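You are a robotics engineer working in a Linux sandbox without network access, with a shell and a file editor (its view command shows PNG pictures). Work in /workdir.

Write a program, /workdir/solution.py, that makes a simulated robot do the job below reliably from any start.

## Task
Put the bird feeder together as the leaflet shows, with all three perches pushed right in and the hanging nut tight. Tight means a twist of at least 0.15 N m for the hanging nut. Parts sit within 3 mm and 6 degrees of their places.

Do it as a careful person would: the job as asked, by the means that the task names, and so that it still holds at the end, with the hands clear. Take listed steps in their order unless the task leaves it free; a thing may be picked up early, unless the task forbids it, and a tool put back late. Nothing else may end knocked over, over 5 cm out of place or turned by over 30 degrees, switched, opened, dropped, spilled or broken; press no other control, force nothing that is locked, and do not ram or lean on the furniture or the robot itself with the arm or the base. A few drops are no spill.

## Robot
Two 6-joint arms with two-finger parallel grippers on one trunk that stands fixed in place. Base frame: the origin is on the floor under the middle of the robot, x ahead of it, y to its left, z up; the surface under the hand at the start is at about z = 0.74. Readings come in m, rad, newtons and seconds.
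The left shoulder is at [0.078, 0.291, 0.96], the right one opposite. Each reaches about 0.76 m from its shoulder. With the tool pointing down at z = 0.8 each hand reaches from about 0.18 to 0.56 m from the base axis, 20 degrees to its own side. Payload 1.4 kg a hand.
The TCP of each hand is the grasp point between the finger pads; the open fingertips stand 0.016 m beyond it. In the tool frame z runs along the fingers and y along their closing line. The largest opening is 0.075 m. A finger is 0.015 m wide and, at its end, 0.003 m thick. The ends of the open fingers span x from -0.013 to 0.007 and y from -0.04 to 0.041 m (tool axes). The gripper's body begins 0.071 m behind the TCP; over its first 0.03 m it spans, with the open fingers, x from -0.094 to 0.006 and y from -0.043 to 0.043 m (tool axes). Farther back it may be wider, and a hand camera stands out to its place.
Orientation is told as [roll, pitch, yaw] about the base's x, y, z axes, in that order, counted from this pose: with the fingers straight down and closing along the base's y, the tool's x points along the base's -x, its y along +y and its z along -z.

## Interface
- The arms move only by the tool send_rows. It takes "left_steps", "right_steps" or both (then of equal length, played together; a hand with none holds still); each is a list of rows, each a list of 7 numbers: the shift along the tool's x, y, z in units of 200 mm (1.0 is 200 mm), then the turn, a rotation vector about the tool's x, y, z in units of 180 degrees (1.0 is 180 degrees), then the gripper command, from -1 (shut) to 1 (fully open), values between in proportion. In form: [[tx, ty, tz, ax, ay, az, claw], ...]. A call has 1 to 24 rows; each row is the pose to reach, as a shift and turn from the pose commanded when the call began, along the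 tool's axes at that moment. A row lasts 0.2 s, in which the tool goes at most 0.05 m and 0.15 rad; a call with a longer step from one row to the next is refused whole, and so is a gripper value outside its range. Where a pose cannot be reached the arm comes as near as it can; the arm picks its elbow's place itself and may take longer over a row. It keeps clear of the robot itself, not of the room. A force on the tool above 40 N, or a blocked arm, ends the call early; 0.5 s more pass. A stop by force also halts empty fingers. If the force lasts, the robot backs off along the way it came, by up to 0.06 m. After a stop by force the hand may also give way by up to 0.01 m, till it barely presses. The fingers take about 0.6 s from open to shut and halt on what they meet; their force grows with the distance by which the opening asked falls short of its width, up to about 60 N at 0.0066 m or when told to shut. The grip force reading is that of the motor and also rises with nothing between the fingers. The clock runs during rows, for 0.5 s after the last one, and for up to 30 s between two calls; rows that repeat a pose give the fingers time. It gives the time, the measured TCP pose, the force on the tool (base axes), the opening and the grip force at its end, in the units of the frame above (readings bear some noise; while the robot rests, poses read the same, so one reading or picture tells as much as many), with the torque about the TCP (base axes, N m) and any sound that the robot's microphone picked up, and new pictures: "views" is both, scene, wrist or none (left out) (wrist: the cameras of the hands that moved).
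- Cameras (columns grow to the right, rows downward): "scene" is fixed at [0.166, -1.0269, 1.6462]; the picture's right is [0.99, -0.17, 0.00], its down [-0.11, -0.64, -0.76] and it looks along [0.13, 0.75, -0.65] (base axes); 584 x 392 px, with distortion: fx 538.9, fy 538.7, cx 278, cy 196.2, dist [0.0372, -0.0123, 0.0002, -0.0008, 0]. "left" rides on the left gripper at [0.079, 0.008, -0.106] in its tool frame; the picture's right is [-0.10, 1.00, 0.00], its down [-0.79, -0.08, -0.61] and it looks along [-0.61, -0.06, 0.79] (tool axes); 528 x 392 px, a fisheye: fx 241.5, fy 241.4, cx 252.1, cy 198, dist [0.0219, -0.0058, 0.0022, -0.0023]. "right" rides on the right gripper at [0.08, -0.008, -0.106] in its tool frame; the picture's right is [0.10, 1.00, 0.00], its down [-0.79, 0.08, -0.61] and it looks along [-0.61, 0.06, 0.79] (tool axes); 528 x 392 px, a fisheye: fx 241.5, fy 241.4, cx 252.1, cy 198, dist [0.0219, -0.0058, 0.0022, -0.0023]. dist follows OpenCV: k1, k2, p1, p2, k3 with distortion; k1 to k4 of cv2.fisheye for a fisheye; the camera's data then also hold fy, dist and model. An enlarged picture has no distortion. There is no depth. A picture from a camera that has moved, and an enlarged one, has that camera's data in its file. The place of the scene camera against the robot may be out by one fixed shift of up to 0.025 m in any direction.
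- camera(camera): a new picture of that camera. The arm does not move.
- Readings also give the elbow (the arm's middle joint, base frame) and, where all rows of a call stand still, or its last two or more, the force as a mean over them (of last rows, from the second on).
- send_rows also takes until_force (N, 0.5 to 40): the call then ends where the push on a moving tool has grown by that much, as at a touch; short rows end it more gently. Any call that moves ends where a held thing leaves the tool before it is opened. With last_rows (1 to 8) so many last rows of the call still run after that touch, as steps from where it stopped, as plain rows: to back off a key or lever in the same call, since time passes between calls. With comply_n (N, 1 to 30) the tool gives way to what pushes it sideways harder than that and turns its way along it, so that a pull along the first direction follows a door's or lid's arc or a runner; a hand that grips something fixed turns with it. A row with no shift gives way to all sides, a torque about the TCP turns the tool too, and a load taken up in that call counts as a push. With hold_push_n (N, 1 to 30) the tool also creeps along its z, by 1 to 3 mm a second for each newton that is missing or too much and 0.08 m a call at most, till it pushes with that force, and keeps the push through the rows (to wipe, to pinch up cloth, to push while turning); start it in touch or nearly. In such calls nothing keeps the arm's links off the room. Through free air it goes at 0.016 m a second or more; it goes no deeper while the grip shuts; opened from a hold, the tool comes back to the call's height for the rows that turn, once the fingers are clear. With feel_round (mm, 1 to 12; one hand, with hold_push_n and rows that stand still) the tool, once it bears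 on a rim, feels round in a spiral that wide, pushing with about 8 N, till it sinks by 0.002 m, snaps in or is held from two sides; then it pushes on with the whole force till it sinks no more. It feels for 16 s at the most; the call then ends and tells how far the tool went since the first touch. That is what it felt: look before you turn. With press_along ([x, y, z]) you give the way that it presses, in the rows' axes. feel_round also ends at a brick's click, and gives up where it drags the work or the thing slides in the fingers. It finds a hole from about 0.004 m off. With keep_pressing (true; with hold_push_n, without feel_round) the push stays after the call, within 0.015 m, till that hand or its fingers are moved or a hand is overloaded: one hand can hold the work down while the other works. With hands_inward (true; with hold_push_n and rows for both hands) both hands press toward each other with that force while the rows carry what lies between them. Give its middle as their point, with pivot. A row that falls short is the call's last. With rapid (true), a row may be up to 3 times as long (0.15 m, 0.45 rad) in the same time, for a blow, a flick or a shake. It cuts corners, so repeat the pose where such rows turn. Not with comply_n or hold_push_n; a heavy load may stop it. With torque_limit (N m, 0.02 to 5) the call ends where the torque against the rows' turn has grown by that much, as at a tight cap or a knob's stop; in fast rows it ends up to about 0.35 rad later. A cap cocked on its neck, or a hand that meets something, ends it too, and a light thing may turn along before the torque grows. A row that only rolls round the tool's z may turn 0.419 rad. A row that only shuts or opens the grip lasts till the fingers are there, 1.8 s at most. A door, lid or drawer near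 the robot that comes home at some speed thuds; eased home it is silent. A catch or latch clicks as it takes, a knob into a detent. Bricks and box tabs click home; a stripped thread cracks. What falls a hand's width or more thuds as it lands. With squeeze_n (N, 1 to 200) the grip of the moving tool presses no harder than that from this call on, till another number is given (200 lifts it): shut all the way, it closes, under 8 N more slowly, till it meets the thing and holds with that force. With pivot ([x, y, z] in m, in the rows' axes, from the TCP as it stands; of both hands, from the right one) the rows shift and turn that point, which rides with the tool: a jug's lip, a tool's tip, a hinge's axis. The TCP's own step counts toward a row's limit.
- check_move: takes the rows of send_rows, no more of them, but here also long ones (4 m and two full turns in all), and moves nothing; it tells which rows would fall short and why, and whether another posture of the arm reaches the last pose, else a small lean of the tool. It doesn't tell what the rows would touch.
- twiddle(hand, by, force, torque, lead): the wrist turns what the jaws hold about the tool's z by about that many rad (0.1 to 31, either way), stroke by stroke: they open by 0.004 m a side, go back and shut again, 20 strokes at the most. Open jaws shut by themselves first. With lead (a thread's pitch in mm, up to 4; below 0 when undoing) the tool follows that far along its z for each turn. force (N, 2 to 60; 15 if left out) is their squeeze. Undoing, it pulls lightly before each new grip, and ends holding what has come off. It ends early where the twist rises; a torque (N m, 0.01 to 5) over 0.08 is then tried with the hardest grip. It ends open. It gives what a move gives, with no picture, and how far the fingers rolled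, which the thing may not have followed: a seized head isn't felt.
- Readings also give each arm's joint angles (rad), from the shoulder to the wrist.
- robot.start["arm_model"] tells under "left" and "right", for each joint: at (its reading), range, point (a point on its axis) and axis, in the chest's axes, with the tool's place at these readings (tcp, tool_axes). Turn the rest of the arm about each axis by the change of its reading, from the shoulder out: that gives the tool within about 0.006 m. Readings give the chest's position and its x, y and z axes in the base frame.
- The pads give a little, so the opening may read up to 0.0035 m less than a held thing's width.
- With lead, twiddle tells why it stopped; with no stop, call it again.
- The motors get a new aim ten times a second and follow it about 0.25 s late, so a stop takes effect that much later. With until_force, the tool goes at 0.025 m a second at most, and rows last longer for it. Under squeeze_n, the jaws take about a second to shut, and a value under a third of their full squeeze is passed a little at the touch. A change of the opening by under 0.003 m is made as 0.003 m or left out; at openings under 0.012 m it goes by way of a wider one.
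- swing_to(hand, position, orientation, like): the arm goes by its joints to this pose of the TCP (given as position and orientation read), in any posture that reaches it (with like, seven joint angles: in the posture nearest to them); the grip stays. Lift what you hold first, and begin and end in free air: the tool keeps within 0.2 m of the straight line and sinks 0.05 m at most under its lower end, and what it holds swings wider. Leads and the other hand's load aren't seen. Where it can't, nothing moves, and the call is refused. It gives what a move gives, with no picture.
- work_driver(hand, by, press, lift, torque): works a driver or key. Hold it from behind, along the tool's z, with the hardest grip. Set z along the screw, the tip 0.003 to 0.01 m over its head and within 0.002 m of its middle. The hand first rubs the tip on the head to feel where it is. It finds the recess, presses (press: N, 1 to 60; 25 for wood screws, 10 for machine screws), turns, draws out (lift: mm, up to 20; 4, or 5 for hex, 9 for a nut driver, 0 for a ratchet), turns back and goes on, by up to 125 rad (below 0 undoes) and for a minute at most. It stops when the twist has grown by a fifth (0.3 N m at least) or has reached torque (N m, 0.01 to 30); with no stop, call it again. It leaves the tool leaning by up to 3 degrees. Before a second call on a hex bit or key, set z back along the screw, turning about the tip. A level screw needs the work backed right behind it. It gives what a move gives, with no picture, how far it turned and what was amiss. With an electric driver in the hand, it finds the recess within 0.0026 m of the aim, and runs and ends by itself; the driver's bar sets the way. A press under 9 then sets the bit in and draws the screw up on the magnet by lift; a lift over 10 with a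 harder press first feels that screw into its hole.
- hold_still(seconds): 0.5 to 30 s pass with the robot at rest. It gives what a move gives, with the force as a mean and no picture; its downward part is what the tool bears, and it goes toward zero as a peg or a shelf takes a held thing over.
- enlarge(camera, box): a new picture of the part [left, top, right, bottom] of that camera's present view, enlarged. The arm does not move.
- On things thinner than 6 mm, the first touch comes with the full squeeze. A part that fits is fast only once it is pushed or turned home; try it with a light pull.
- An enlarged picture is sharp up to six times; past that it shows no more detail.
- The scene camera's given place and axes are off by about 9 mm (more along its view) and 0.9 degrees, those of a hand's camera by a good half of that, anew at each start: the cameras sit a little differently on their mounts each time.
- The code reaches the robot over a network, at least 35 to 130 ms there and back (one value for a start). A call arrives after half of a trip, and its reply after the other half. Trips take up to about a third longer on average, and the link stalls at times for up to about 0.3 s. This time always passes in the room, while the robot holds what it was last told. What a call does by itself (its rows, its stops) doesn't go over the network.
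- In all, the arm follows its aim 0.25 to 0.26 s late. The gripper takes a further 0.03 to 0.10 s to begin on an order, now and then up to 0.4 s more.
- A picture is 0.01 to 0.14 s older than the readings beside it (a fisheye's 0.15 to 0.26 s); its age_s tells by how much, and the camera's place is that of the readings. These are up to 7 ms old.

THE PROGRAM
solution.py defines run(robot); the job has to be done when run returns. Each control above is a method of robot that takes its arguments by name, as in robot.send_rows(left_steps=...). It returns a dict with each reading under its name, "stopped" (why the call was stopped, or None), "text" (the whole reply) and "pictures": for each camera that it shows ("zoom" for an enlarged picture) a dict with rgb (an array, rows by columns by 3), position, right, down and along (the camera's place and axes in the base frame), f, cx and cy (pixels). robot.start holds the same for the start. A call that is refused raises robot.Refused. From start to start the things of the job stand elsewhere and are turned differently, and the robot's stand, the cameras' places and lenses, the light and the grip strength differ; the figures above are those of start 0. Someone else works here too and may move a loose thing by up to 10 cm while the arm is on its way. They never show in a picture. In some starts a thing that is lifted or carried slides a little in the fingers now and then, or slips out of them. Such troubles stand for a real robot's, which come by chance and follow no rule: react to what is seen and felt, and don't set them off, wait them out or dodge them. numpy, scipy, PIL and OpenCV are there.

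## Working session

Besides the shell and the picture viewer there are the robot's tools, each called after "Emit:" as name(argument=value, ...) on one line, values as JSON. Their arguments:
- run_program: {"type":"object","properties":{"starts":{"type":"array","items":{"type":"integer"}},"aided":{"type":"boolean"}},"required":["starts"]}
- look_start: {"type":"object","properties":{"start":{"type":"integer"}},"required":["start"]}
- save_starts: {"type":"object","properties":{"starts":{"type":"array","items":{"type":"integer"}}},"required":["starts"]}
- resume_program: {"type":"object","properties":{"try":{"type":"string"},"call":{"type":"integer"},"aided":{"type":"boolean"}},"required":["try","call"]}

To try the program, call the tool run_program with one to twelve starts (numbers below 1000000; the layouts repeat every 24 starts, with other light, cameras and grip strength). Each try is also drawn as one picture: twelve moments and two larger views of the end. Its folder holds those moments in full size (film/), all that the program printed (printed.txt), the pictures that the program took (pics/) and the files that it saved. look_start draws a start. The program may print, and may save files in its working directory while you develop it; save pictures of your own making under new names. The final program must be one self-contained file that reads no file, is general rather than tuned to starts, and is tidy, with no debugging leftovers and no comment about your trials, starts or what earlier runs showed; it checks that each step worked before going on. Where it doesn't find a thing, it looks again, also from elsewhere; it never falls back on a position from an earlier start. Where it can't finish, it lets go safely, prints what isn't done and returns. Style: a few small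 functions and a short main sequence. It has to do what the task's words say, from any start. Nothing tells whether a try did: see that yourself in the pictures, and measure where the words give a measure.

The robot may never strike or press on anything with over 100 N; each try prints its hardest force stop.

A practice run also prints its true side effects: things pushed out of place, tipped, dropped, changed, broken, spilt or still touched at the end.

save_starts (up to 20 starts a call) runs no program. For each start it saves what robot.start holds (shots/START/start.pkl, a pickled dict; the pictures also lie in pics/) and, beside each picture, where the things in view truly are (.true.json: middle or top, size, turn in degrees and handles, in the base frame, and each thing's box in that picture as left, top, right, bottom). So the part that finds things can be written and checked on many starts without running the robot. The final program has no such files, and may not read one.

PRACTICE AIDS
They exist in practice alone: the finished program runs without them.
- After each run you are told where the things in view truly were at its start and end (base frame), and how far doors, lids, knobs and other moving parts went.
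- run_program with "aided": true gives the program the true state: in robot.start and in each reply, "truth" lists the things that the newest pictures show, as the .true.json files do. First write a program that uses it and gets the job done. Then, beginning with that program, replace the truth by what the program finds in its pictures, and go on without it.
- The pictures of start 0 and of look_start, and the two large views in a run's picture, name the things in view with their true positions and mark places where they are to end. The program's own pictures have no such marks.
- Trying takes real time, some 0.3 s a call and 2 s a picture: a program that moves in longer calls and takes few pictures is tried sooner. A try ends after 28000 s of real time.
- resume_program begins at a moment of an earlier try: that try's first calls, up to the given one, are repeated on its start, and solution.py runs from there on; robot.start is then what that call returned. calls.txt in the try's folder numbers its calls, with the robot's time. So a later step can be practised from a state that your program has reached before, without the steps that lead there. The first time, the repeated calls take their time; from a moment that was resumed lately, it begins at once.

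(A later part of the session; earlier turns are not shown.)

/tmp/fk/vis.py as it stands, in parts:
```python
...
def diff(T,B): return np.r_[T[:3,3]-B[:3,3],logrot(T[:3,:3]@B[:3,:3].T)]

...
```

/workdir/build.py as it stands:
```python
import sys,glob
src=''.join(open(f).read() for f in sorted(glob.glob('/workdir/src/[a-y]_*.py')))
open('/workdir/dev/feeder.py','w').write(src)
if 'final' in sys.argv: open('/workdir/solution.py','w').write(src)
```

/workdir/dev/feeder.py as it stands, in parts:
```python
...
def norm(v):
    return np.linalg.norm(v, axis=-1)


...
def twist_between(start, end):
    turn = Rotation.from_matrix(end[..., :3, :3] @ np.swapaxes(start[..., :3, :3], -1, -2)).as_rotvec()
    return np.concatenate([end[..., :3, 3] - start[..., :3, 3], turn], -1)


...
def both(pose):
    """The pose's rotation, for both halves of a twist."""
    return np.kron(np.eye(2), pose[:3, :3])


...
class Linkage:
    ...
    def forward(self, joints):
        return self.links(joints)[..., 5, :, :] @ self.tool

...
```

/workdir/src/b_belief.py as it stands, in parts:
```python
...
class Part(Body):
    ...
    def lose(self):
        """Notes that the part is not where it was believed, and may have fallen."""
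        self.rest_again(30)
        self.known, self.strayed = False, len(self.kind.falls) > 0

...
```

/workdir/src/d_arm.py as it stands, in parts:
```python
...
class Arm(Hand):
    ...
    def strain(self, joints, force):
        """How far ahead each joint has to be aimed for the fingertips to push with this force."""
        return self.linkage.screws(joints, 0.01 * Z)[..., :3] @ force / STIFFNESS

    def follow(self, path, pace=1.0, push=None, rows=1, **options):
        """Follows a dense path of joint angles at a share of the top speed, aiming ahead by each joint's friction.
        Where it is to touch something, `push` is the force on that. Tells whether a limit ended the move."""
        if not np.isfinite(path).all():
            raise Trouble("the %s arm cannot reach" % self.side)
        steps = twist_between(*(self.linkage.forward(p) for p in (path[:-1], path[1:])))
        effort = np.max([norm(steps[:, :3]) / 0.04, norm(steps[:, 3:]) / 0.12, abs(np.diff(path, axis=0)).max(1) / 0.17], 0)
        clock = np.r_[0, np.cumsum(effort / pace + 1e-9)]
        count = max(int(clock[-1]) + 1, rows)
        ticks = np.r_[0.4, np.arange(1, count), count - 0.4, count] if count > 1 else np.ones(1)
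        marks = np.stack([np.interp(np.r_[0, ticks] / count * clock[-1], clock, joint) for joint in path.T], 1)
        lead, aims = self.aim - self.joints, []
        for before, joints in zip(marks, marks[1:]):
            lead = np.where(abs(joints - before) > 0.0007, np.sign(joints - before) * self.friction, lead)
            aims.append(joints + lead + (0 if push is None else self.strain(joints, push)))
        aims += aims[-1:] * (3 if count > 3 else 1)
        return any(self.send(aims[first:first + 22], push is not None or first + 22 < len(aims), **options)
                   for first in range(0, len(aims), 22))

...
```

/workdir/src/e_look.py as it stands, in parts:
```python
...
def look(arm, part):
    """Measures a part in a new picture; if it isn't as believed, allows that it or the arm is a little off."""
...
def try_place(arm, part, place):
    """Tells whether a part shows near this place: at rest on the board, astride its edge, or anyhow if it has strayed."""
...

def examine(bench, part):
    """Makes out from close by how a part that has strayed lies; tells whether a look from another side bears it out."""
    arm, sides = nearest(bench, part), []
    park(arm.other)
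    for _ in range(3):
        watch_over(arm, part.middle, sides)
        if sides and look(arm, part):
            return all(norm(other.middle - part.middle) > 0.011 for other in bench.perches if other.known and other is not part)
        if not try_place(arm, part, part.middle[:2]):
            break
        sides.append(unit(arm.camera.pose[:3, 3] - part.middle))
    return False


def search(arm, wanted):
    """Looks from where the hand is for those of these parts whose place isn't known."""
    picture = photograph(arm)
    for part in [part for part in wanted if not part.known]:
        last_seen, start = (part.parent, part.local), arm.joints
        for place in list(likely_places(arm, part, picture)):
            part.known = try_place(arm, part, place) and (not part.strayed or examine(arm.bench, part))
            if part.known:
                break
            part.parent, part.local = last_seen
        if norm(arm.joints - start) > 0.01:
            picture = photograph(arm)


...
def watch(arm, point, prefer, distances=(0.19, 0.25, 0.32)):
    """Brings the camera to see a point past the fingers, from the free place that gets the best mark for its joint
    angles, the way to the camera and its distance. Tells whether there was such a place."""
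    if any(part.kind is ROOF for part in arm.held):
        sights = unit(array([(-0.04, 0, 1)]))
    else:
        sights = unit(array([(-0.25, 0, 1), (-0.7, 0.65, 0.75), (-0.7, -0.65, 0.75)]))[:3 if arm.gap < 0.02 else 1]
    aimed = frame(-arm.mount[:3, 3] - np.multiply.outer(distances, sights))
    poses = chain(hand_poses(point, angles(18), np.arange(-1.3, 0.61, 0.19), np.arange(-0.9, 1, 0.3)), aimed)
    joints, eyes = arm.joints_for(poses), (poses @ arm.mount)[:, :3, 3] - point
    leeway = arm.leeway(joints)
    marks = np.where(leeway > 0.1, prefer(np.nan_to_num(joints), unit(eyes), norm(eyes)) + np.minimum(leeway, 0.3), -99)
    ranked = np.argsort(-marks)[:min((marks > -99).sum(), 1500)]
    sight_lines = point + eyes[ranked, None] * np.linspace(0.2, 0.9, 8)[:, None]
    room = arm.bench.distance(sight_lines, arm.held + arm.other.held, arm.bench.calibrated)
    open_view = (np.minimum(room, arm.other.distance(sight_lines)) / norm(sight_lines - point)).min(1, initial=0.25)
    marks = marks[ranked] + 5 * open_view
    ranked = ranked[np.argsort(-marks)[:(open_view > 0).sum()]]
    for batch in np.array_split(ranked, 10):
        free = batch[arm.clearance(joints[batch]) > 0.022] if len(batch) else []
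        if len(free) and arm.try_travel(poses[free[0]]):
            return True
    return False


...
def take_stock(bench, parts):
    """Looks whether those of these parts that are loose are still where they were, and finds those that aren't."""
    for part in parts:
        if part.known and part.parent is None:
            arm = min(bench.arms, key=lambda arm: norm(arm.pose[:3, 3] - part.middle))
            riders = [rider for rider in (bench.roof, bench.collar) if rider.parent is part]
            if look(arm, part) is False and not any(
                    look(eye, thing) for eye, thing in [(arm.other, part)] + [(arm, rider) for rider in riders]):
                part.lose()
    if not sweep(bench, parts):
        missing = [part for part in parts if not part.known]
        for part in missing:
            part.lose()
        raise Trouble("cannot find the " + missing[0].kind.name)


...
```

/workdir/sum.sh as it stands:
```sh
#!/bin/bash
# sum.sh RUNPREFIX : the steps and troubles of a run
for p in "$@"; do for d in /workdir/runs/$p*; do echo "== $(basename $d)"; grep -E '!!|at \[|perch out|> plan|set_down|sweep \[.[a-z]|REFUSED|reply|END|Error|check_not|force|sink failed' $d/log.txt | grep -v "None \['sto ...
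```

```bash
cd /workdir; cat src/c_vision.py
```

```text
# ---------------------------------------------------------------- seeing

MIX = np.float32([(1 / 3, -2.5, 1), (1 / 3, 2.5, 1), (1 / 3, 0, -2)])      # from red, green and blue to features


class Picture:
    """A picture with its lens, and the camera's pose as the robot reads it."""

    def __init__(self, data):
        self.rgb, self.bend = data["rgb"], data["dist"] if data.get("model") == "fisheye" else None
        self.focal, self.centre = array([data["f"], data.get("fy", data["f"])]), array([data["cx"], data["cy"]]) - 0.5
        self.size = array(self.rgb.shape[1::-1])
        axes = Rotation.from_matrix(array([data["right"], data["down"], data["along"]]).T)
        self.read_pose = frame(data["position"], axes.as_rotvec())

    def pixels(self, points):
        """Where points in the camera's frame show."""
        if self.bend is None:
            return points[..., :2] / np.maximum(points[..., 2:], 1e-4) * self.focal + self.centre
        angle = np.arctan2(norm(points[..., :2]), points[..., 2])[..., None]
        return unit(points[..., :2]) * angle * np.polyval([*self.bend[::-1], 1], angle ** 2) * self.focal + self.centre

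    def shows(self, points):
        pixels = self.pixels(points)
        return ((pixels > 3) & (pixels < self.size - 4)).all(-1) & (unit(points)[..., 2] > 0.45)


def sample(image, pixels):
    return cv2.remap(image, pixels.astype(np.float32), None, cv2.INTER_LINEAR, borderMode=cv2.BORDER_REPLICATE)


def soften(rgb):
    return cv2.GaussianBlur(rgb.astype(np.float32), (0, 0), 0.8) + 12


def features(rgb):
    """Log brightness and two log colour ratios."""
    return np.log(soften(rgb)) @ MIX


class Crop:
    """The surroundings of a part in a picture, as a camera turned toward the part would see them."""

    def __init__(self, picture, kind, pose, margin):
        sight = apply(pose, kind.middle)
        self.turn = Rotation.align_vectors(Z, unit(sight))[0].as_matrix()
        reach = min(kind.radius / norm(sight), 0.9)
        native = picture.focal[0] / unit(sight)[2]
        self.focal = min(native, (80 if kind.clear else 200) / reach)
        self.size, self.half = reach * self.focal, int(min((reach + margin / norm(sight)) * self.focal, 320))
        rows, columns = np.mgrid[-self.half:self.half + 1, -self.half:self.half + 1] / self.focal
        smooth = cv2.GaussianBlur(picture.rgb.astype(np.float32), (0, 0), 0.4 * native / self.focal - 0.2)
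        self.rgb = sample(smooth, picture.pixels(np.dstack([columns, rows, 1 + 0 * rows]) @ self.turn))
        self.picture, self.soft, self.features = picture, soften(self.rgb), features(self.rgb)

    def pixels(self, points):
        points = points @ self.turn.T
        return points[..., :2] / np.maximum(points[..., 2:], 1e-4) * self.focal + self.half

    def shows(self, points):
        return self.picture.shows(points) & (abs(self.pixels(points) - self.half) < self.half - 2).all(-1)

    def rates(self, pose, points):
        """How the pixels of a part's points move with each twist of the part."""
        points = apply(pose, points)
        rates = np.stack([self.pixels(points + axis * 1e-6) - self.pixels(points) for axis in (X, Y, Z)], -1) / 1e-6
        return np.concatenate([rates, np.cross((points - pose[:3, 3])[:, None], rates)], -1)

    def slopes(self, colour, scale):
        """Per pixel of the shrunk crop: the direction of any edge, and the way in which this colour fades."""
        small = cv2.resize(self.features, None, fx=scale, fy=scale, interpolation=cv2.INTER_AREA)
        gx, gy = (cv2.Sobel(small, -1, *order, scale=1 / 8) for order in ((1, 0), (0, 1)))
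        floor = 0.01 + 0.025 * norm(colour)
        power = (gx ** 2 + gy ** 2).sum(-1) + floor ** 2
        cx, cy = gx @ unit(colour), gy @ unit(colour)
        fade = np.sqrt(cx ** 2 + cy ** 2 + (2 * floor) ** 2)
        maps = [(gx ** 2 - gy ** 2).sum(-1) / power, 2 * (gx * gy).sum(-1) / power, -cx / fade, -cy / fade]
        return cv2.GaussianBlur(np.dstack(maps).astype(np.float32), (0, 0), 0.8)


class Edges:
    """The edges of a part that a crop should show, in the part's frame. Poses are in the camera's frame."""

    def __init__(self, crop, kind, pose, blockers, spacing):
        eye = inv(pose)[:3, 3]
        step = max(norm(eye - kind.middle) / crop.focal * spacing, 0.6 * MM)
        points, tangents, outward, sharp = map(np.concatenate, zip(*[s.edges(eye, step) for s in kind.solids]))
        open_view = kind.clear | (first_hit(kind.solids, SAME, eye, points + outward * 0.12 * MM - eye) > 0.9995)
        points, tangents, sharp = points[open_view], tangents[open_view], sharp[open_view]
        sideways = unit(np.cross(points - eye, tangents))
        free = [np.isinf(first_hit(kind.solids, SAME, eye, points + s * sideways * 0.35 * MM - eye)) for s in (1, -1)]
        side = free[0].astype(int) - free[1]
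        keep = (sharp & kind.colour.any() | (side != 0)) & (points[:, 2] > kind.cut)
        keep &= norm(np.cross(unit(points - eye), tangents)) > 0.15
        rays, whole = apply(pose, points), max(keep.sum(), 1)
        keep &= crop.shows(rays)
        for solids, at in blockers:
            keep &= first_hit(solids, at, np.zeros(3), rays) > 1
        self.crop, self.enough = crop, keep.sum() > max(15, 0.12 * whole)
        self.points, self.outermost = points[keep], side[keep] != 0
        self.outline = self.outermost & kind.colour.any()
        self.tangents = tangents[keep] * np.where(side[keep] < 0, -1, 1)[:, None]

    def project(self, pose):
        """The edges' pixels, and their normals in the crop, outward on the outline."""
        pixels = self.crop.pixels(apply(pose, self.points))
        ahead = unit(self.crop.pixels(apply(pose, self.points + self.tangents * 1e-4)) - pixels)
        return pixels, ahead[:, ::-1] * [-1, 1]

    def template(self, pose):
        """The edges' pixels, and the weights with which a crop's slopes there add up to a score."""
        pixels, normals = self.project(pose)
        nx, ny = normals.T
        weights = np.c_[nx * nx - ny * ny, 2 * nx * ny, normals * self.outline[:, None]]
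        return pixels, (weights / (len(pixels) + self.outline.sum() + 10)).astype(np.float32)

    def match(self, pose, reach, colour):
        """The likeliest step in the crop across each edge: its pixel, the normal, and a weight."""
        pixels, normals = self.project(pose)
        offsets = np.arange(-reach - 2, reach + 2.1, 0.5)
        line = pixels[:, None] + normals[:, None] * offsets[:, None]
        profile = sum(sample(self.crop.soft, line + normals[:, None, ::-1] * [k, -k]) for k in (-1.5, 0, 1.5))
        profile = profile / profile.mean(1, keepdims=True) @ MIX      # a logarithm would draw edges to their dark side
        slope, offsets = (profile[:, 4:] - profile[:, :-4]) / 2, offsets[3:-3]
        fading = -slope @ unit(colour)
        tinted = np.hypot(slope[..., 0] / 2, np.where(fading > 0, fading, fading / 2)) * np.where(fading > 0, 1, 0.6)
        strength = np.where(self.outline[:, None], tinted, norm(slope))
        before, here, after = strength[:, :-2], strength[:, 1:-1], strength[:, 2:]
        score = ((here > before) & (here >= after)) * here / (here + 0.06) * np.exp(-(offsets / reach) ** 2)
        best = np.arange(len(pixels)), score.argmax(1)
        before, here, after = before[best], here[best], after[best]
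        found = offsets[best[1]] + np.clip((after - before) / (4 * here - 2 * (before + after) + 1e-9), -1, 1) / 2
        faint = np.clip(0.05 * norm(colour), 0.01, 0.02)
        return pixels + normals * found[:, None], normals, (score[best] > 0) * here ** 2 / (here ** 2 + faint ** 2)


def scan(crop, kind, poses, doubt, blockers):
    """Slides the edges of each pose over the crop; gives the index of the best, it shifted, and the doubt left."""
    rates, scale = crop.rates(poses[0], kind.middle[None])[0], min(1, 45 / crop.size)
    scatter = rates @ doubt @ rates.T + np.eye(2) * (2 / scale) ** 2
    gain = doubt @ rates.T @ inv(scatter)
    reach = int(min(3 * np.sqrt(scatter.trace()) * scale, 70))
    maps = np.pad(crop.slopes(kind.colour, scale), ((reach, reach + 1), (reach, reach + 1), (0, 0)))
    moves = np.dstack(np.meshgrid(*[np.arange(-reach, reach + 1) / scale] * 2))
    scores = np.tile(-0.004 * (moves @ inv(scatter) * moves).sum(-1), (len(poses), 1, 1))
    for pose, score in zip(poses, scores):
        for pixel, weights in zip(*Edges(crop, kind, pose, blockers, 3 / scale).template(pose)):
            u, v = ((pixel + 0.5) * scale).astype(int)
            score += maps[v:v + 2 * reach + 1, u:u + 2 * reach + 1] @ weights
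    best, v, u = np.unravel_index(scores.argmax(), scores.shape)
    return best, nudge(poses[best], gain @ moves[v, u]), doubt - gain @ rates @ doubt


def sift(crop, kind, pose, doubt, blockers):
    """Tries many poses round this one, keeps to the best of them, and narrows down."""
    dice = np.random.default_rng(0)
    for size in (40, 70, 120):
        scale = min(1, size / crop.size)
        maps, edges = crop.slopes(kind.colour, scale), Edges(crop, kind, pose, blockers, 3 / scale)
        for _ in range(3 * edges.enough):
            twists = dice.multivariate_normal(np.zeros(6), doubt, 250, check_valid="ignore", method="eigh")
            pixels = crop.pixels(apply(nudge(pose, twists), edges.points))
            scores = (sample(maps, (pixels + 0.5) * scale - 0.5) * edges.template(pose)[1]).sum((1, 2))
            elite = twists[np.argsort(-scores)[:20]]
            pose, doubt = nudge(pose, elite.mean(0)), np.cov(elite.T) + 0.2 * doubt
    return pose


def fit(crop, kind, pose, prior, doubt, blockers):
    """Pulls a pose onto the crop's edges, allowing that the outline shows a little swollen or shrunk.
    Gives the pose, the information gained, and the share of edges that agree."""
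    trust, swell = block_diag(inv(doubt), 4), 0.0
    for reach in (5, 4, 3, 2):
        edges = Edges(crop, kind, pose, blockers, 5)
        if not edges.enough:
            return pose, 0 * doubt, 0.0
        found, normals, weights = edges.match(pose, reach, kind.colour)
        for width in np.maximum(reach * array([0.4, 0.25, 0.2, 0.2]), 0.5):
            misses = ((crop.pixels(apply(pose, edges.points)) - found) * normals).sum(1) + swell * edges.outermost
            rates = np.c_[(crop.rates(pose, edges.points) * normals[..., None]).sum(1), edges.outermost]
            pull = rates.T * 0.1 * weights / (width ** 2 + misses ** 2)
            step = -solve(pull @ rates + trust, pull @ misses + trust @ np.r_[twist_between(prior, pose), swell])
            pose, swell = nudge(pose, step[:6]), swell + step[6]
    gained = pull @ rates
    gained -= np.outer(gained[6], gained[6]) / (gained[6, 6] + trust[6, 6])
    return pose, gained[:6, :6], np.average((abs(misses) < 1.2) * weights, weights=0.3 + edges.outline)


GRID = np.dstack(np.meshgrid(np.arange(0.16, 0.78, 0.0025), np.arange(-0.6, 0.6, 0.0025), indexing="ij"))


def from_above(picture, camera, height, blockers, board):
    """The colour at each place of the grid at this height, the board's grey taken off; 9 where it doesn't show."""
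    points = apply(inv(camera), np.dstack([GRID, np.full(GRID.shape[:2], BOARD + height)]))
    coarse = points[1::3, 1::3]
    hidden = np.any([first_hit(*blocker, np.zeros(3), coarse.reshape(-1, 3)) < 2 for blocker in blockers], 0)
    hidden = cv2.dilate(hidden.reshape(coarse.shape[:2]).astype(np.uint8), np.ones((2, 2)))
    shown = picture.shows(points) & (cv2.resize(hidden, GRID.shape[1::-1]) == 0)
    colour = sample(features(picture.rgb), picture.pixels(points))[..., 1:]
    for reach in (0.6, 0.3, 0.15):
        greyish = shown & (norm(colour) < reach) & (abs(GRID - board.mean(0)) < BOARD_SIZE / 2).all(-1)
        colour = colour - (np.median(colour[greyish], 0) if greyish.any() else 0)
    return np.where(shown[..., None], colour, 9)


def surroundings(colour, board):
    """For each place of the grid, the usual colour to its left and right, the way that board and table run."""
    colour = np.where(abs(GRID[..., 1:] - board[:, 1].mean()) < BOARD_SIZE[1] / 2 - 0.06, colour, 9)
    beside = np.sort([np.roll(colour, step, 1) for step in range(-90, 91, 7)], 0)
    return np.take_along_axis(beside, (beside < 9).sum(0, keepdims=True) // 2, 0)[0] * (beside[0] < 9)


def colour_spots(colour, board, kind, mottled):
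    """For each place of the grid, how much it looks like this part with grey round it; on mottled places, any colour."""
    ground = surroundings(colour, board) * (kind is not DISH)
    tint, change = kind.colour[1:] - ground * (0.5 if kind.clear else 1), colour - ground
    strength = np.maximum(norm(tint), 0.5 * norm(kind.colour))
    share = (change * tint).sum(-1) / strength ** 2
    astray = (change * tint[..., ::-1] * [1, -1]).sum(-1) / strength / (0.04 + 0.08 * strength)
    alike = np.exp(-(np.log(np.maximum(share, 1e-3)) / 0.5) ** 2 / 2 - astray ** 2 / 2) * (colour[..., 0] < 9)
    plain = np.where(colour[..., 0] == 9, 0.5, np.where(mottled, 1 - alike, norm(colour) < np.minimum(0.25, 0.6 * strength)))
    inner = min(kind.bulk[0][1], 0.045) / 0.0025
    outer = (kind.bulk[0][1] if kind is DISH else kind.radius) / 0.0025 + 3
    distance = np.hypot(*np.mgrid[-40:41, -40:41])
    ring = (distance > outer) & (distance < outer + 4)
    length = 2.5 if kind is PERCH else 1
    body = cv2.GaussianBlur(alike, (0, 0), 0.6 * inner * length)
    return body * length ** 0.7 * cv2.filter2D(plain, -1, ring / ring.sum()) ** (1 if kind is DISH else 2)
```

```bash
cd /workdir; python3 - <<'E'
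import sys; sys.path.insert(0,'dev'); from ed import *
sub('e_look.py','''def examine(bench, part):''','''def has_twin(bench, part):
    """Whether a like part is believed at the same place, so that one thing has been taken for both."""
    return any(norm(other.middle - part.middle) < (0.011 if part.strayed or other.strayed else 0.02)
               for other in bench.parts if other.known and other.kind is part.kind and other is not part)


def examine(bench, part):''',
'''            return all(norm(other.middle - part.middle) > 0.011 for other in bench.perches if other.known and other is not part)
''','''            return True
''',
'''            part.known = try_place(arm, part, place) and (not part.strayed or examine(arm.bench, part))
''','''            seen = try_place(arm, part, place) and (not part.strayed or examine(arm.bench, part))
            part.known = seen and not has_twin(arm.bench, part)
''',
'''            if look(arm, part) is False and not any(
                    look(eye, thing) for eye, thing in [(arm.other, part)] + [(arm, rider) for rider in riders]):
                part.lose()
''','''            others = [(arm.other, part)] + [(arm, rider) for rider in riders]
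            if look(arm, part) is False and not any(look(*pair) for pair in others) or has_twin(bench, part):
                part.lose()
''')
E
python3 build.py; cat src/b_belief.py | sed -n 60,135p
```

```text
        return slice(len(self.cov) - body.size, len(self.cov))

    def update(self, jacobian, doubt, twist, information):
        """Takes in a twist that was fitted under the prior `doubt`, with the information that the fit added."""
        cross = self.cov @ jacobian.T
        change = cross @ solve(doubt, twist)
        self.cov = self.cov - cross @ solve(np.eye(6) + information @ doubt, information) @ cross.T
        self.cov = (self.cov + self.cov.T) / 2 + np.diag((0.05 * change) ** 2)
        for body in self.bodies:
            body.correct(change[body.errors])


class Part(Body):
    def __init__(self, belief, kind, parent=None, local=SAME):
        super().__init__(belief, parent, local)
        self.kind, self.known, self.strayed, self.picked_at = kind, False, False, None

    @property
    def middle(self):
        return apply(self.pose, self.kind.middle)

    def rest(self, x, y, yaw, off):
        """Takes the part to rest on the board about here."""
        lean = 0.05 if self.kind.rest is SAME else 3
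        height = {PERCH: 4, NUT: 1}.get(self.kind, 0.1)
        self.place(None, frame((x, y, BOARD), Z * yaw) @ self.kind.rest,
                   spread(off, off, height, lean, lean, 10 if self.kind.period else 0.1))
        self.known = True

    def rest_again(self, off):
        """Takes the part to rest on the board below where it was last believed."""
        self.rest(*spot_of(self.pose, self.kind), off)

    def lose(self):
        """Notes that the part is not where it was believed, and may have fallen."""
        self.rest_again(30)
        self.known, self.strayed = False, len(self.kind.falls) > 0

    def rides_on(self, body):
        return self is body or self.parent is body or isinstance(self.parent, Part) and self.parent.rides_on(body)


def spot_of(pose, kind):
    """The x, y and yaw of a part that rests on the board."""
    x, y, _ = pose[:3, 0 if kind.rest is SAME else 2]
    return array([*apply(pose, kind.middle)[:2], np.arctan2(y, x)])


def turned(axis, start, end):
    return np.arctan2(np.cross(start, end) @ axis, (start * end).sum(-1) - (start @ axis) * (end @ axis))


class Linkage:
    """The six joints of an arm as the robot itself reckons them."""

    def __init__(self, start, side):
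        model, real = start["arm_model"][side], [0, 1, 3, 4, 5, 6]
        chest, origin = array(start["chest axes"]), array(start["chest position"])
        self.zero, self.limits = array(model["at"])[real], array(model["range"])[real]
        self.points, self.axes = array(model["point"])[real] @ chest + origin, unit(array(model["axis"])[real] @ chest)
        self.tool = frame(array(model["tcp"]) @ chest + origin,
                          Rotation.from_matrix((array(model["tool_axes"]) @ chest).T).as_rotvec())
        to_wrist = np.linalg.lstsq(np.c_[self.axes[4], -self.axes[5]], self.points[5] - self.points[4], rcond=None)[0]
        self.wrist = self.points[4] + to_wrist[0] * self.axes[4]
        self.ahead = np.cross(self.axes[1], Z)

    def links(self, joints):
        """How far each link has moved from where it was at the zero readings."""
        moves = frame(self.points, self.axes * (joints - self.zero)[..., None]) @ frame(-self.points)
        for k in range(1, 6):
            moves[..., k, :, :] = moves[..., k - 1, :, :] @ moves[..., k, :, :]
        return moves

    def forward(self, joints):
        return self.links(joints)[..., 5, :, :] @ self.tool
```

Emit:
run_program(starts=[59,43], aided=true)

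```text
start 59: the program ran to its end; ended at 1412 s after 805 calls; force stops 0; side effects: none; picture: runs/076_start59/film.png
truly, at the start (base frame, m): feeder dish middle [0.409, 0.097, 0.84], turned -91.0 degrees; seed cone middle [0.21, 0.181, 0.759], turned 5.0 degrees; port collar middle [0.51, 0.279, 0.778], turned -123.0 degrees; perch middle [0.317, -0.071, 0.763], turned -91.0 degrees; perch middle [0.316, -0.131, 0.763], turned -91.0 degrees; perch middle [0.314, -0.191, 0.763], turned -91.0 degrees; seed tube middle [0.344, 0.455, 0.791], turned 146.0 degrees; feeder roof middle [0.249, 0.023, 0.765], turned -107.0 degrees; hanging nut middle [0.462, -0.238, 0.758], turned 164.0 degrees; bird feeder parts board middle [0.389, 0.098, 0.751], turned -91.0 degrees; bird feeder leaflet middle [0.698, 0.037, 0.873], turned -95.0 degrees
truly, at the end (base frame, m): feeder dish middle [0.393, 0.143, 0.84], turned -120.0 degrees; seed cone middle [0.393, 0.143, 0.776], turned -156.0 degrees; port collar middle [0.386, 0.147, 0.792], turned -120.0 degrees; perch middle [0.334, 0.175, 0.785], turned -120.0 degrees; perch middle [0.394, 0.076, 0.785], turned -3.0 degrees; perch middle [0.451, 0.176, 0.785], turned 116.0 degrees; seed tube middle [0.393, 0.143, 0.855], turned 176.0 degrees; feeder roof middle [0.394, 0.143, 0.905], turned -56.0 degrees; hanging nut middle [0.393, 0.143, 0.943], turned 71.0 degrees; sponge middle [0.535, -0.555, 0.896]; coffee bean beaker middle [0.39, -0.65, 0.92], turned 90.0 degrees; bird feeder parts board middle [0.389, 0.098, 0.751], turned -91.0 degrees

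start 43: the program ran to its end; ended at 1168 s after 720 calls; force stops 0; side effects: none; picture: runs/076_start43/film.png
truly, at the start (base frame, m): feeder dish middle [0.476, 0.033, 0.84], turned -80.0 degrees; seed cone middle [0.312, -0.048, 0.762], turned 103.0 degrees; port collar middle [0.354, 0.303, 0.778], turned -82.0 degrees; perch middle [0.371, -0.165, 0.763], turned -90.0 degrees; perch middle [0.371, -0.225, 0.763], turned -90.0 degrees; perch middle [0.371, -0.285, 0.763], turned -90.0 degrees; seed tube middle [0.335, 0.069, 0.791], turned -120.0 degrees; feeder roof middle [0.613, -0.301, 0.765], turned 150.0 degrees; hanging nut middle [0.445, -0.358, 0.758], turned -26.0 degrees; bird feeder parts board middle [0.44, 0.005, 0.751], turned -90.0 degrees
truly, at the end (base frame, m): feeder dish middle [0.398, 0.114, 0.84], turned -82.0 degrees; seed cone middle [0.398, 0.115, 0.776], turned 92.0 degrees; port collar middle [0.389, 0.114, 0.792], turned -82.0 degrees; perch middle [0.422, 0.178, 0.785], turned 159.0 degrees; perch middle [0.331, 0.106, 0.785], turned -82.0 degrees; perch middle [0.439, 0.062, 0.785], turned 38.0 degrees; seed tube middle [0.397, 0.114, 0.855], turned -112.0 degrees; feeder roof middle [0.398, 0.114, 0.905], turned -125.0 degrees; hanging nut middle [0.398, 0.114, 0.943], turned 107.0 degrees; bird feeder parts board middle [0.44, 0.005, 0.751], turned -90.0 degrees; sponge middle [0.585, -0.655, 0.896]; coffee bean beaker middle [0.44, -0.75, 0.92], turned 90.0 degrees
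700 trouble: a move was refused: row 1 steps farther than a row can; nothing moved
```

```bash
cd /workdir; N=70 W=150 ./sum.sh 076
```

```text
== 076_start43
6  > sweep ['dish']
53  > sweep ['roof', 'collar', 'cone', 'tube', 'perch', 'perch', 'perch', 'nut']
103  > plan cone left 0.30 0s
151  > plan collar left 0.24 0s
196  > plan perch left 0.45 0s
239  perch out 0.5
248  > plan perch right 0.37 0s
282  perch out 0.0
289  > plan perch right 0.25 0s
326  sink failed
337  perch out -0.0
344  > plan tube left 1.00 0s
406  > set_down left dish [[0.0, 0.0, 1.0], [0.4, 0.12, 0.75]]
419  > plan roof right 0.69 102s
472  > plan nut right 0.37 0s
508  sink failed
644  reply send_rows stopped in row 22 (left hand): the torque grew by the amount asked; the commanded pose is now the measured one ['stopped in row 2
644  force l [1.4, -0.1, 0.8] [-0.03, 0.08, -0.08]
649  reply send_rows stopped in row 3 (left hand): the torque grew by the amount asked; the commanded pose is now the measured one ['stopped in row 3 
649  force l [0.8, -0.5, 0.8] [-0.12, 0.09, 0.04]
669  perch out 0.9
685  perch out 0.3
700  REFUSED send_rows row 1 steps farther than a row can; nothing moved
700  !! trouble: a move was refused: row 1 steps farther than a row can; nothing moved
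700  at [('attempt', 1992), ('do_step', 1983), ('fit_perch', 1802), ('push_home', 1837), ('is_home', 1810), ('check_seat', 1762), ('confirm', 1750), (
715  perch out 0.6
719  END 1695s {'send_rows': (456, 1289), 'enlarge': (235, 230), 'camera': (28, 26)} cpu 154
 719 1167.5    truth [('dish', 0.0, 0, 0), ('cone', 1.0, 13, 0), ('coll', 9.0, 13, 0), ('perc', 68.4, 27, 93), ('perc', 67.5, 26, 94), ('perc', 66.2, 26, 94), ('tube', 1.0, 63, 0), ('roof', 0.0, 139, 0), ('nut', 0.0, 172, 0)]
== 076_start59
6  > sweep ['dish']
50  > sweep ['roof', 'collar', 'cone', 'tube', 'perch', 'perch', 'perch', 'nut']
93  > set_down left cone [[-0.09, -0.33, 0.94], [0.26, 0.13, 0.76]]
102  > plan cone left 0.38 0s
161  > set_down left dish [[0.0, 0.0, 1.0], [0.35, 0.21, 0.75]]
173  > plan collar left 0.65 60s
217  > plan perch left 0.19 0s
261  perch out 0.7
270  > plan perch right 0.24 0s
307  sink failed
310  sink failed
319  sink failed
323  sink failed
330  sink failed
334  sink failed
340  sink failed
346  sink failed
366  sink failed
377  perch out -0.0
398  > set_down left dish [[0.0, 0.0, 1.0], [0.29, 0.22, 0.75]]
411  > plan perch right 0.24 81s
455  perch out 0.4
462  > plan tube left 1.00 0s
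517  > set_down left dish [[0.0, 0.0, 1.0], [0.4, 0.14, 0.75]]
530  > plan roof left 0.75 94s
568  > plan nut right 0.33 0s
604  sink failed
607  sink failed
611  sink failed
742  reply send_rows stopped in row 5 (left hand): the torque grew by the amount asked; the commanded pose is now the measured one ['stopped in row 5 
742  force l [-0.5, 0.0, 0.1] [0.01, 0.03, -0.01]
748  reply send_rows stopped in row 3 (left hand): the torque grew by the amount asked; the commanded pose is now the measured one ['stopped in row 3 
748  force l [-0.2, -0.4, -0.6] [0.02, 0.14, -0.06]
771  perch out 0.6
787  perch out 0.3
802  perch out 0.5
805  END 2017s {'send_rows': (536, 1585), 'enlarge': (242, 237), 'camera': (27, 27)} cpu 170
 805 1412.1    truth [('dish', 0.0, 0, 0), ('cone', 0.0, 13, 0), ('coll', 8.1, 13, 0), ('perc', 67.1, 26, 94), ('perc', 67.0, 25, 94), ('perc', 66.7, 25, 94), ('tube', 0.0, 63, 0), ('roof', 1.0, 139, 0), ('nut', 0.0, 172, 0)]
```

```bash
cd /workdir; awk '$1>=282 && $1<=377' runs/076_start59/log.txt | cut -c1-150 | grep -v 'sink want' | head -90; echo; awk '$1>=686 && $1<=702' runs/076_start43/log.txt | cut -c1-250 | head -20
```

```text
 283  460.3 see R collar ok agree 0.74 chi 1.9 size 199 [-0.2  0.1  0.1 -0.3  0.   0.1] 0.6s
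 284  460.3 see R dish ok agree 0.81 chi 5.8 size 113 [-0.6 -0.7  0.3 -0.   0.1  0. ] 0.3s
 286  465.9 > enter 
 291  470.7 see R perch ok agree 0.96 chi 0.2 size 200 [-0.2 -0.3  0.2 -0.2  0.1 -0.1] 0.3s
 292  470.7 see R collar NO agree 0.00 chi 0.4 size 200 [-0.2  0.5  0.5  0.1 -0.   0. ] 0.2s
 293  470.7 see R dish NO agree 0.00 chi 0.0 size 200 [-0.   0.1  0.1  0.  -0.   0. ] 0.2s
 294  474.9 > watch_across 
 297  482.4 see L collar ok agree 0.84 chi 3.7 size 173 [ 0.8 -0.8 -0.4  0.  -0.1  0. ] 0.5s
 298  482.4 see L dish ok agree 0.92 chi 7.2 size 199 [-0.7 -0.4  0.2 -0.1  0.2  0. ] 0.3s
 299  482.4 see L perch ok agree 0.89 chi 3.2 size 136 [ 1.1 -1.4 -0.4 -0.4 -0.  -0.4] 0.1s
 305  490.3    sink from [-1.   0.4 50.6  0.3  0.7  0.2] doubt 0.96
 307  493.6    sink failed
 307  493.6    wiggle
 309  501.5    sink from [ 2.4 -4.7 45.1 -0.3  0.1  0.5] doubt 1.09
 310  503.2    sink failed
 310  503.2    probe
 317  511.2    sink from [-3.6  5.  48.1  0.7  0.5  0.1] doubt 1.13
 319  514.5    sink failed
 321  517.5    sink from [-2.3 -0.2 50.9 -0.1  0.3 -0.6] doubt 1.15
 323  520.9    sink failed
 328  526.8    sink from [-0.6  3.  50.8  0.5  0.2  1.3] doubt 1.15
 330  530.1    sink failed
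 332  532.8    sink from [-0.9 -1.7 52.2 -0.2 -0.1  0.3] doubt 1.16
 334  535.5    sink failed
 338  540.4    sink from [ 2.3  1.3 50.3  0.3  0.3  0.4] doubt 1.16
 340  543.7    sink failed
 344  548.5    sink from [ 1.9 -1.  50.8  0.   0.3 -0.8] doubt 1.17
 346  551.8    sink failed
 346  551.8    probe False [-0.5  0.6  0. ]
 350  555.7 see R perch ok agree 0.96 chi 0.2 size 200 [-0.3 -0.   0.3  0.3 -0.1  0.3] 0.2s
 351  555.7 see R collar NO agree 0.00 chi 0.9 size 200 [-0.3  1.1  0.9  0.1 -0.   0. ] 0.3s
 352  555.7 see R dish NO agree 0.00 chi 0.0 size 199 [-0.1  0.1  0.1  0.  -0.   0. ] 0.2s
 353  555.7 see L perch ok agree 0.88 chi 3.9 size 139 [ 1.4 -0.5 -1.1 -0.2  0.  -0.4] 0.2s
 354  555.7 see L collar ok agree 0.78 chi 4.0 size 174 [-0.1  1.7 -0.3 -0.2 -0.1  0.5] 0.5s
 355  555.7 see L dish ok agree 0.92 chi 6.3 size 200 [-0.1 -0.7  0.3 -0.1  0.   0.1] 0.4s
 356  560.7 > watch_across 
 358  561.9 see L collar ok agree 0.78 chi 0.6 size 183 [-0.3  0.2 -0.5 -0.  -0.   0. ] 0.6s
 359  561.9 see L dish ok agree 0.92 chi 4.9 size 200 [ 0.1 -0.7  0.4 -0.1  0.   0. ] 0.4s
 360  561.9 see L perch ok agree 0.88 chi 1.5 size 144 [-0.2 -0.1  0.1 -0.  -0.  -0.1] 0.2s
 364  568.0    sink from [-1.5  0.5 52.1  0.3  1.1  1. ] doubt 0.85
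 366  571.5    sink failed
 366  571.5    wiggle
 368  579.4    sink from [-5.   3.7 33.4  2.1  2.7 -0.2] doubt 1.07
 371  583.8 > let_go 
 373  587.8 > confirm 
 376  595.8 see R collar ok agree 0.72 chi 4.1 size 197 [ 2.1 -2.2  0.3 -0.1  0.2 -0.8] 0.6s
 377  595.8 see R perch ok agree 0.92 chi 0.8 size 187 [-0.5 -0.   0.9  1.7 -0.2 -0.2] 0.2s
 377  595.8    seat perch [-0.5 -0.  -0. ]
 377  595.8    perch out -0.0

 686 1106.7    truth [('dish', 0.0, 0, 0), ('cone', 1.0, 13, 0), ('coll', 9.0, 13, 0), ('perc', 67.4, 27, 93), ('perc', 67.5, 26, 94), ('perc', 66.2, 26, 94), ('tube', 1.0, 63, 0), ('roof', 0.0, 139, 0), ('nut', 0.0, 172, 0)]
 686 1106.7 MARK s11 call 686
 689 1114.0 see L dish ok agree 0.87 chi 5.2 size 200 [ 0.3  3.6 -0.4  0.2  0.1  0.3] 0.3s
 689 1114.0 > sweep []
 689 1114.0 > push_home 
 693 1122.9 see L dish ok agree 0.59 chi 4.2 size 200 [ 0.5 -1.9 -0.5 -0.1  0.1 -0.2] 0.3s
 694 1122.9 see L perch NO agree 0.48 chi 4.5 size 194 [ 0.  -0.4 -0.5  0.7  0.6  0.8] 0.2s
 695 1122.9 see L perch ok agree 0.86 chi 0.3 size 143 [-0.5 -1.   0.4  2.2  1.4  1.8] 0.2s
 700 1132.4 > confirm 
 700 1132.4 REFUSED send_rows row 1 steps farther than a row can; nothing moved
 700 1132.4 !! trouble: a move was refused: row 1 steps farther than a row can; nothing moved
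 700 1132.4    at [('attempt', 1992), ('do_step', 1983), ('fit_perch', 1802), ('push_home', 1837), ('is_home', 1810), ('check_seat', 1762), ('confirm', 1750), ('watch', 1288), ('try_travel', 1005), ('follow', 827), ('<genexpr>', 827), ('send', 790)]
```

```bash
cd /workdir; python3 - <<'E'
import sys; sys.path.insert(0,'dev'); from ed import *
sub('d_arm.py','''    def follow(self, path,''','''    def efforts(self, path):
        """How many rows each step of a path of joint angles takes at the top speed."""
        steps = twist_between(self.linkage.forward(path[:-1]), self.linkage.forward(path[1:]))
        return np.max([norm(steps[:, :3]) / 0.04, norm(steps[:, 3:]) / 0.12, abs(np.diff(path, axis=0)).max(1) / 0.17], 0)

    def follow(self, path,''',
'''        steps = twist_between(*(self.linkage.forward(p) for p in (path[:-1], path[1:])))
        effort = np.max([norm(steps[:, :3]) / 0.04, norm(steps[:, 3:]) / 0.12, abs(np.diff(path, axis=0)).max(1) / 0.17], 0)
        clock = np.r_[0, np.cumsum(effort / pace + 1e-9)]
''','''        clock = np.r_[0, np.cumsum(self.efforts(path) / pace + 1e-9)]
''',
'''        lead, aims = self.aim - self.joints, []
''','''        lead, aims = self.aim - self.joints, [self.aim]
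''',
'''            aims.append(joints + lead + (0 if push is None else self.strain(joints, push)))
        aims += aims[-1:] * (3 if count > 3 else 1)
''','''            step = array([aims[-1], joints + lead + (0 if push is None else self.strain(joints, push))])
            aims += list(np.linspace(*step, int(self.efforts(step)[0] / 1.2) + 2)[1:])
        aims = aims[1:] + aims[-1:] * (3 if count > 3 else 1)
''')
E
python3 build.py; STEPS=2 timeout 500 python3 dev/fake.py 7 | cut -c1-250
```

```text
7 [dish>0.37,0.27] con:L0.41 col:L0.57 | 77 calls 6s
```

Emit:
run_program(starts=[61,39,41], aided=true)

```text
start 61: the program ran to its end; ended at 1409 s after 825 calls; force stops 0; side effects: none; picture: runs/077_start61/film.png
truly, at the start (base frame, m): feeder dish middle [0.483, -0.054, 0.84], turned 81.0 degrees; seed cone middle [0.358, 0.017, 0.762], turned 94.0 degrees; port collar middle [0.509, 0.14, 0.778], turned 49.0 degrees; perch middle [0.422, -0.223, 0.763], turned -90.0 degrees; perch middle [0.422, -0.283, 0.763], turned -90.0 degrees; perch middle [0.422, -0.343, 0.763], turned -90.0 degrees; seed tube middle [0.519, 0.337, 0.791], turned 134.0 degrees; feeder roof middle [0.654, -0.381, 0.765], turned 87.0 degrees; hanging nut middle [0.509, -0.455, 0.758], turned 135.0 degrees; bird feeder parts board middle [0.489, -0.052, 0.751], turned -90.0 degrees
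truly, at the end (base frame, m): feeder dish middle [0.467, -0.113, 0.84], turned -127.0 degrees; seed cone middle [0.467, -0.113, 0.776], turned 38.0 degrees; port collar middle [0.467, -0.121, 0.792], turned -7.0 degrees; perch middle [0.53, -0.088, 0.785], turned 111.0 degrees; perch middle [0.458, -0.179, 0.785], turned -9.0 degrees; perch middle [0.414, -0.072, 0.785], turned -126.0 degrees; seed tube middle [0.468, -0.113, 0.855], turned 38.0 degrees; feeder roof middle [0.468, -0.113, 0.905], turned 153.0 degrees; hanging nut middle [0.467, -0.113, 0.943], turned 118.0 degrees; bird feeder parts board middle [0.489, -0.052, 0.751], turned -90.0 degrees
192 trouble: no free way for the left arm

start 39: the program ran to its end; ended at 578 s after 278 calls; force stops 0; side effects: none; picture: runs/077_start39/film.png
truly, at the start (base frame, m): feeder dish middle [0.308, 0.05, 0.84], turned -149.0 degrees; seed cone middle [0.349, 0.195, 0.762], turned 143.0 degrees; port collar middle [0.255, 0.396, 0.778], turned -104.0 degrees; perch middle [0.261, -0.15, 0.763], turned -90.0 degrees; perch middle [0.261, -0.21, 0.763], turned -90.0 degrees; perch middle [0.262, -0.27, 0.763], turned -90.0 degrees; seed tube middle [0.377, 0.405, 0.791], turned 144.0 degrees; feeder roof middle [0.38, -0.227, 0.765], turned -166.0 degrees; hanging nut middle [0.42, -0.369, 0.758], turned 162.0 degrees; bird feeder parts board middle [0.328, 0.021, 0.751], turned -90.0 degrees; bird feeder leaflet middle [0.653, -0.008, 0.873], turned -79.0 degrees
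truly, at the end (base frame, m): feeder dish middle [0.308, 0.05, 0.84], turned -149.0 degrees; seed cone middle [0.308, 0.051, 0.776], turned 167.0 degrees; port collar middle [0.317, 0.051, 0.792], turned 91.0 degrees; perch middle [0.261, -0.15, 0.763], turned -90.0 degrees; perch middle [0.261, -0.21, 0.763], turned -90.0 degrees; perch middle [0.262, -0.27, 0.763], turned -90.0 degrees; seed tube middle [0.377, 0.405, 0.791], turned 144.0 degrees; feeder roof middle [0.38, -0.227, 0.765], turned -166.0 degrees; hanging nut middle [0.42, -0.369, 0.758], turned 162.0 degrees; sponge middle [0.485, -0.655, 0.896]; bird feeder parts board middle [0.328, 0.021, 0.751], turned -90.0 degrees; coffee bean beaker middle [0.34, -0.75, 0.92], turned 90.0 degrees
96 trouble: the cone slipped out
234 trouble: there is no room or reach for the perch
241 trouble: there is no room or reach for the perch
248 trouble: there is no room or reach for the perch
255 trouble: there is no room or reach for the perch
262 trouble: there is no room or reach for the perch
269 trouble: there is no room or reach for the perch
276 trouble: there is no room or reach for the perch
277 not done: perch

start 41: the program ran to its end; ended at 717 s after 335 calls; force stops 0; side effects: none; picture: runs/077_start41/film.png
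truly, at the start (base frame, m): feeder dish middle [0.35, -0.005, 0.84], turned -22.0 degrees; seed cone middle [0.235, 0.237, 0.762], turned -46.0 degrees; port collar middle [0.376, 0.194, 0.778], turned 0.0 degrees; perch middle [0.271, -0.165, 0.763], turned -90.0 degrees; perch middle [0.271, -0.225, 0.763], turned -90.0 degrees; perch middle [0.271, -0.285, 0.763], turned -90.0 degrees; seed tube middle [0.312, 0.357, 0.791], turned 167.0 degrees; feeder roof middle [0.443, -0.196, 0.765], turned -131.0 degrees; hanging nut middle [0.373, -0.318, 0.758], turned 144.0 degrees; bird feeder parts board middle [0.34, 0.005, 0.751], turned -90.0 degrees; bird feeder leaflet middle [0.653, 0.018, 0.873], turned -87.0 degrees
truly, at the end (base frame, m): feeder dish middle [0.4, -0.011, 0.84], turned 44.0 degrees; seed cone middle [0.399, -0.011, 0.776], turned -74.0 degrees; port collar middle [0.406, -0.017, 0.792], turned 44.0 degrees; perch middle [0.446, -0.06, 0.785], turned 40.0 degrees; perch middle [0.335, -0.027, 0.785], turned -72.0 degrees; perch middle [0.271, -0.285, 0.763], turned -90.0 degrees; seed tube middle [0.312, 0.357, 0.791], turned 167.0 degrees; feeder roof middle [0.443, -0.196, 0.765], turned -131.0 degrees; hanging nut middle [0.373, -0.317, 0.758], turned 144.0 degrees; sponge middle [0.485, -0.655, 0.896]; bird feeder parts board middle [0.34, 0.005, 0.751], turned -90.0 degrees; coffee bean beaker middle [0.34, -0.75, 0.92], turned 90.0 degrees
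303 trouble: there is no room or reach for the perch
308 trouble: there is no room or reach for the perch
313 trouble: there is no room or reach for the perch
318 trouble: there is no room or reach for the perch
323 trouble: there is no room or reach for the perch
328 trouble: there is no room or reach for the perch
333 trouble: there is no room or reach for the perch
334 not done: perch
```

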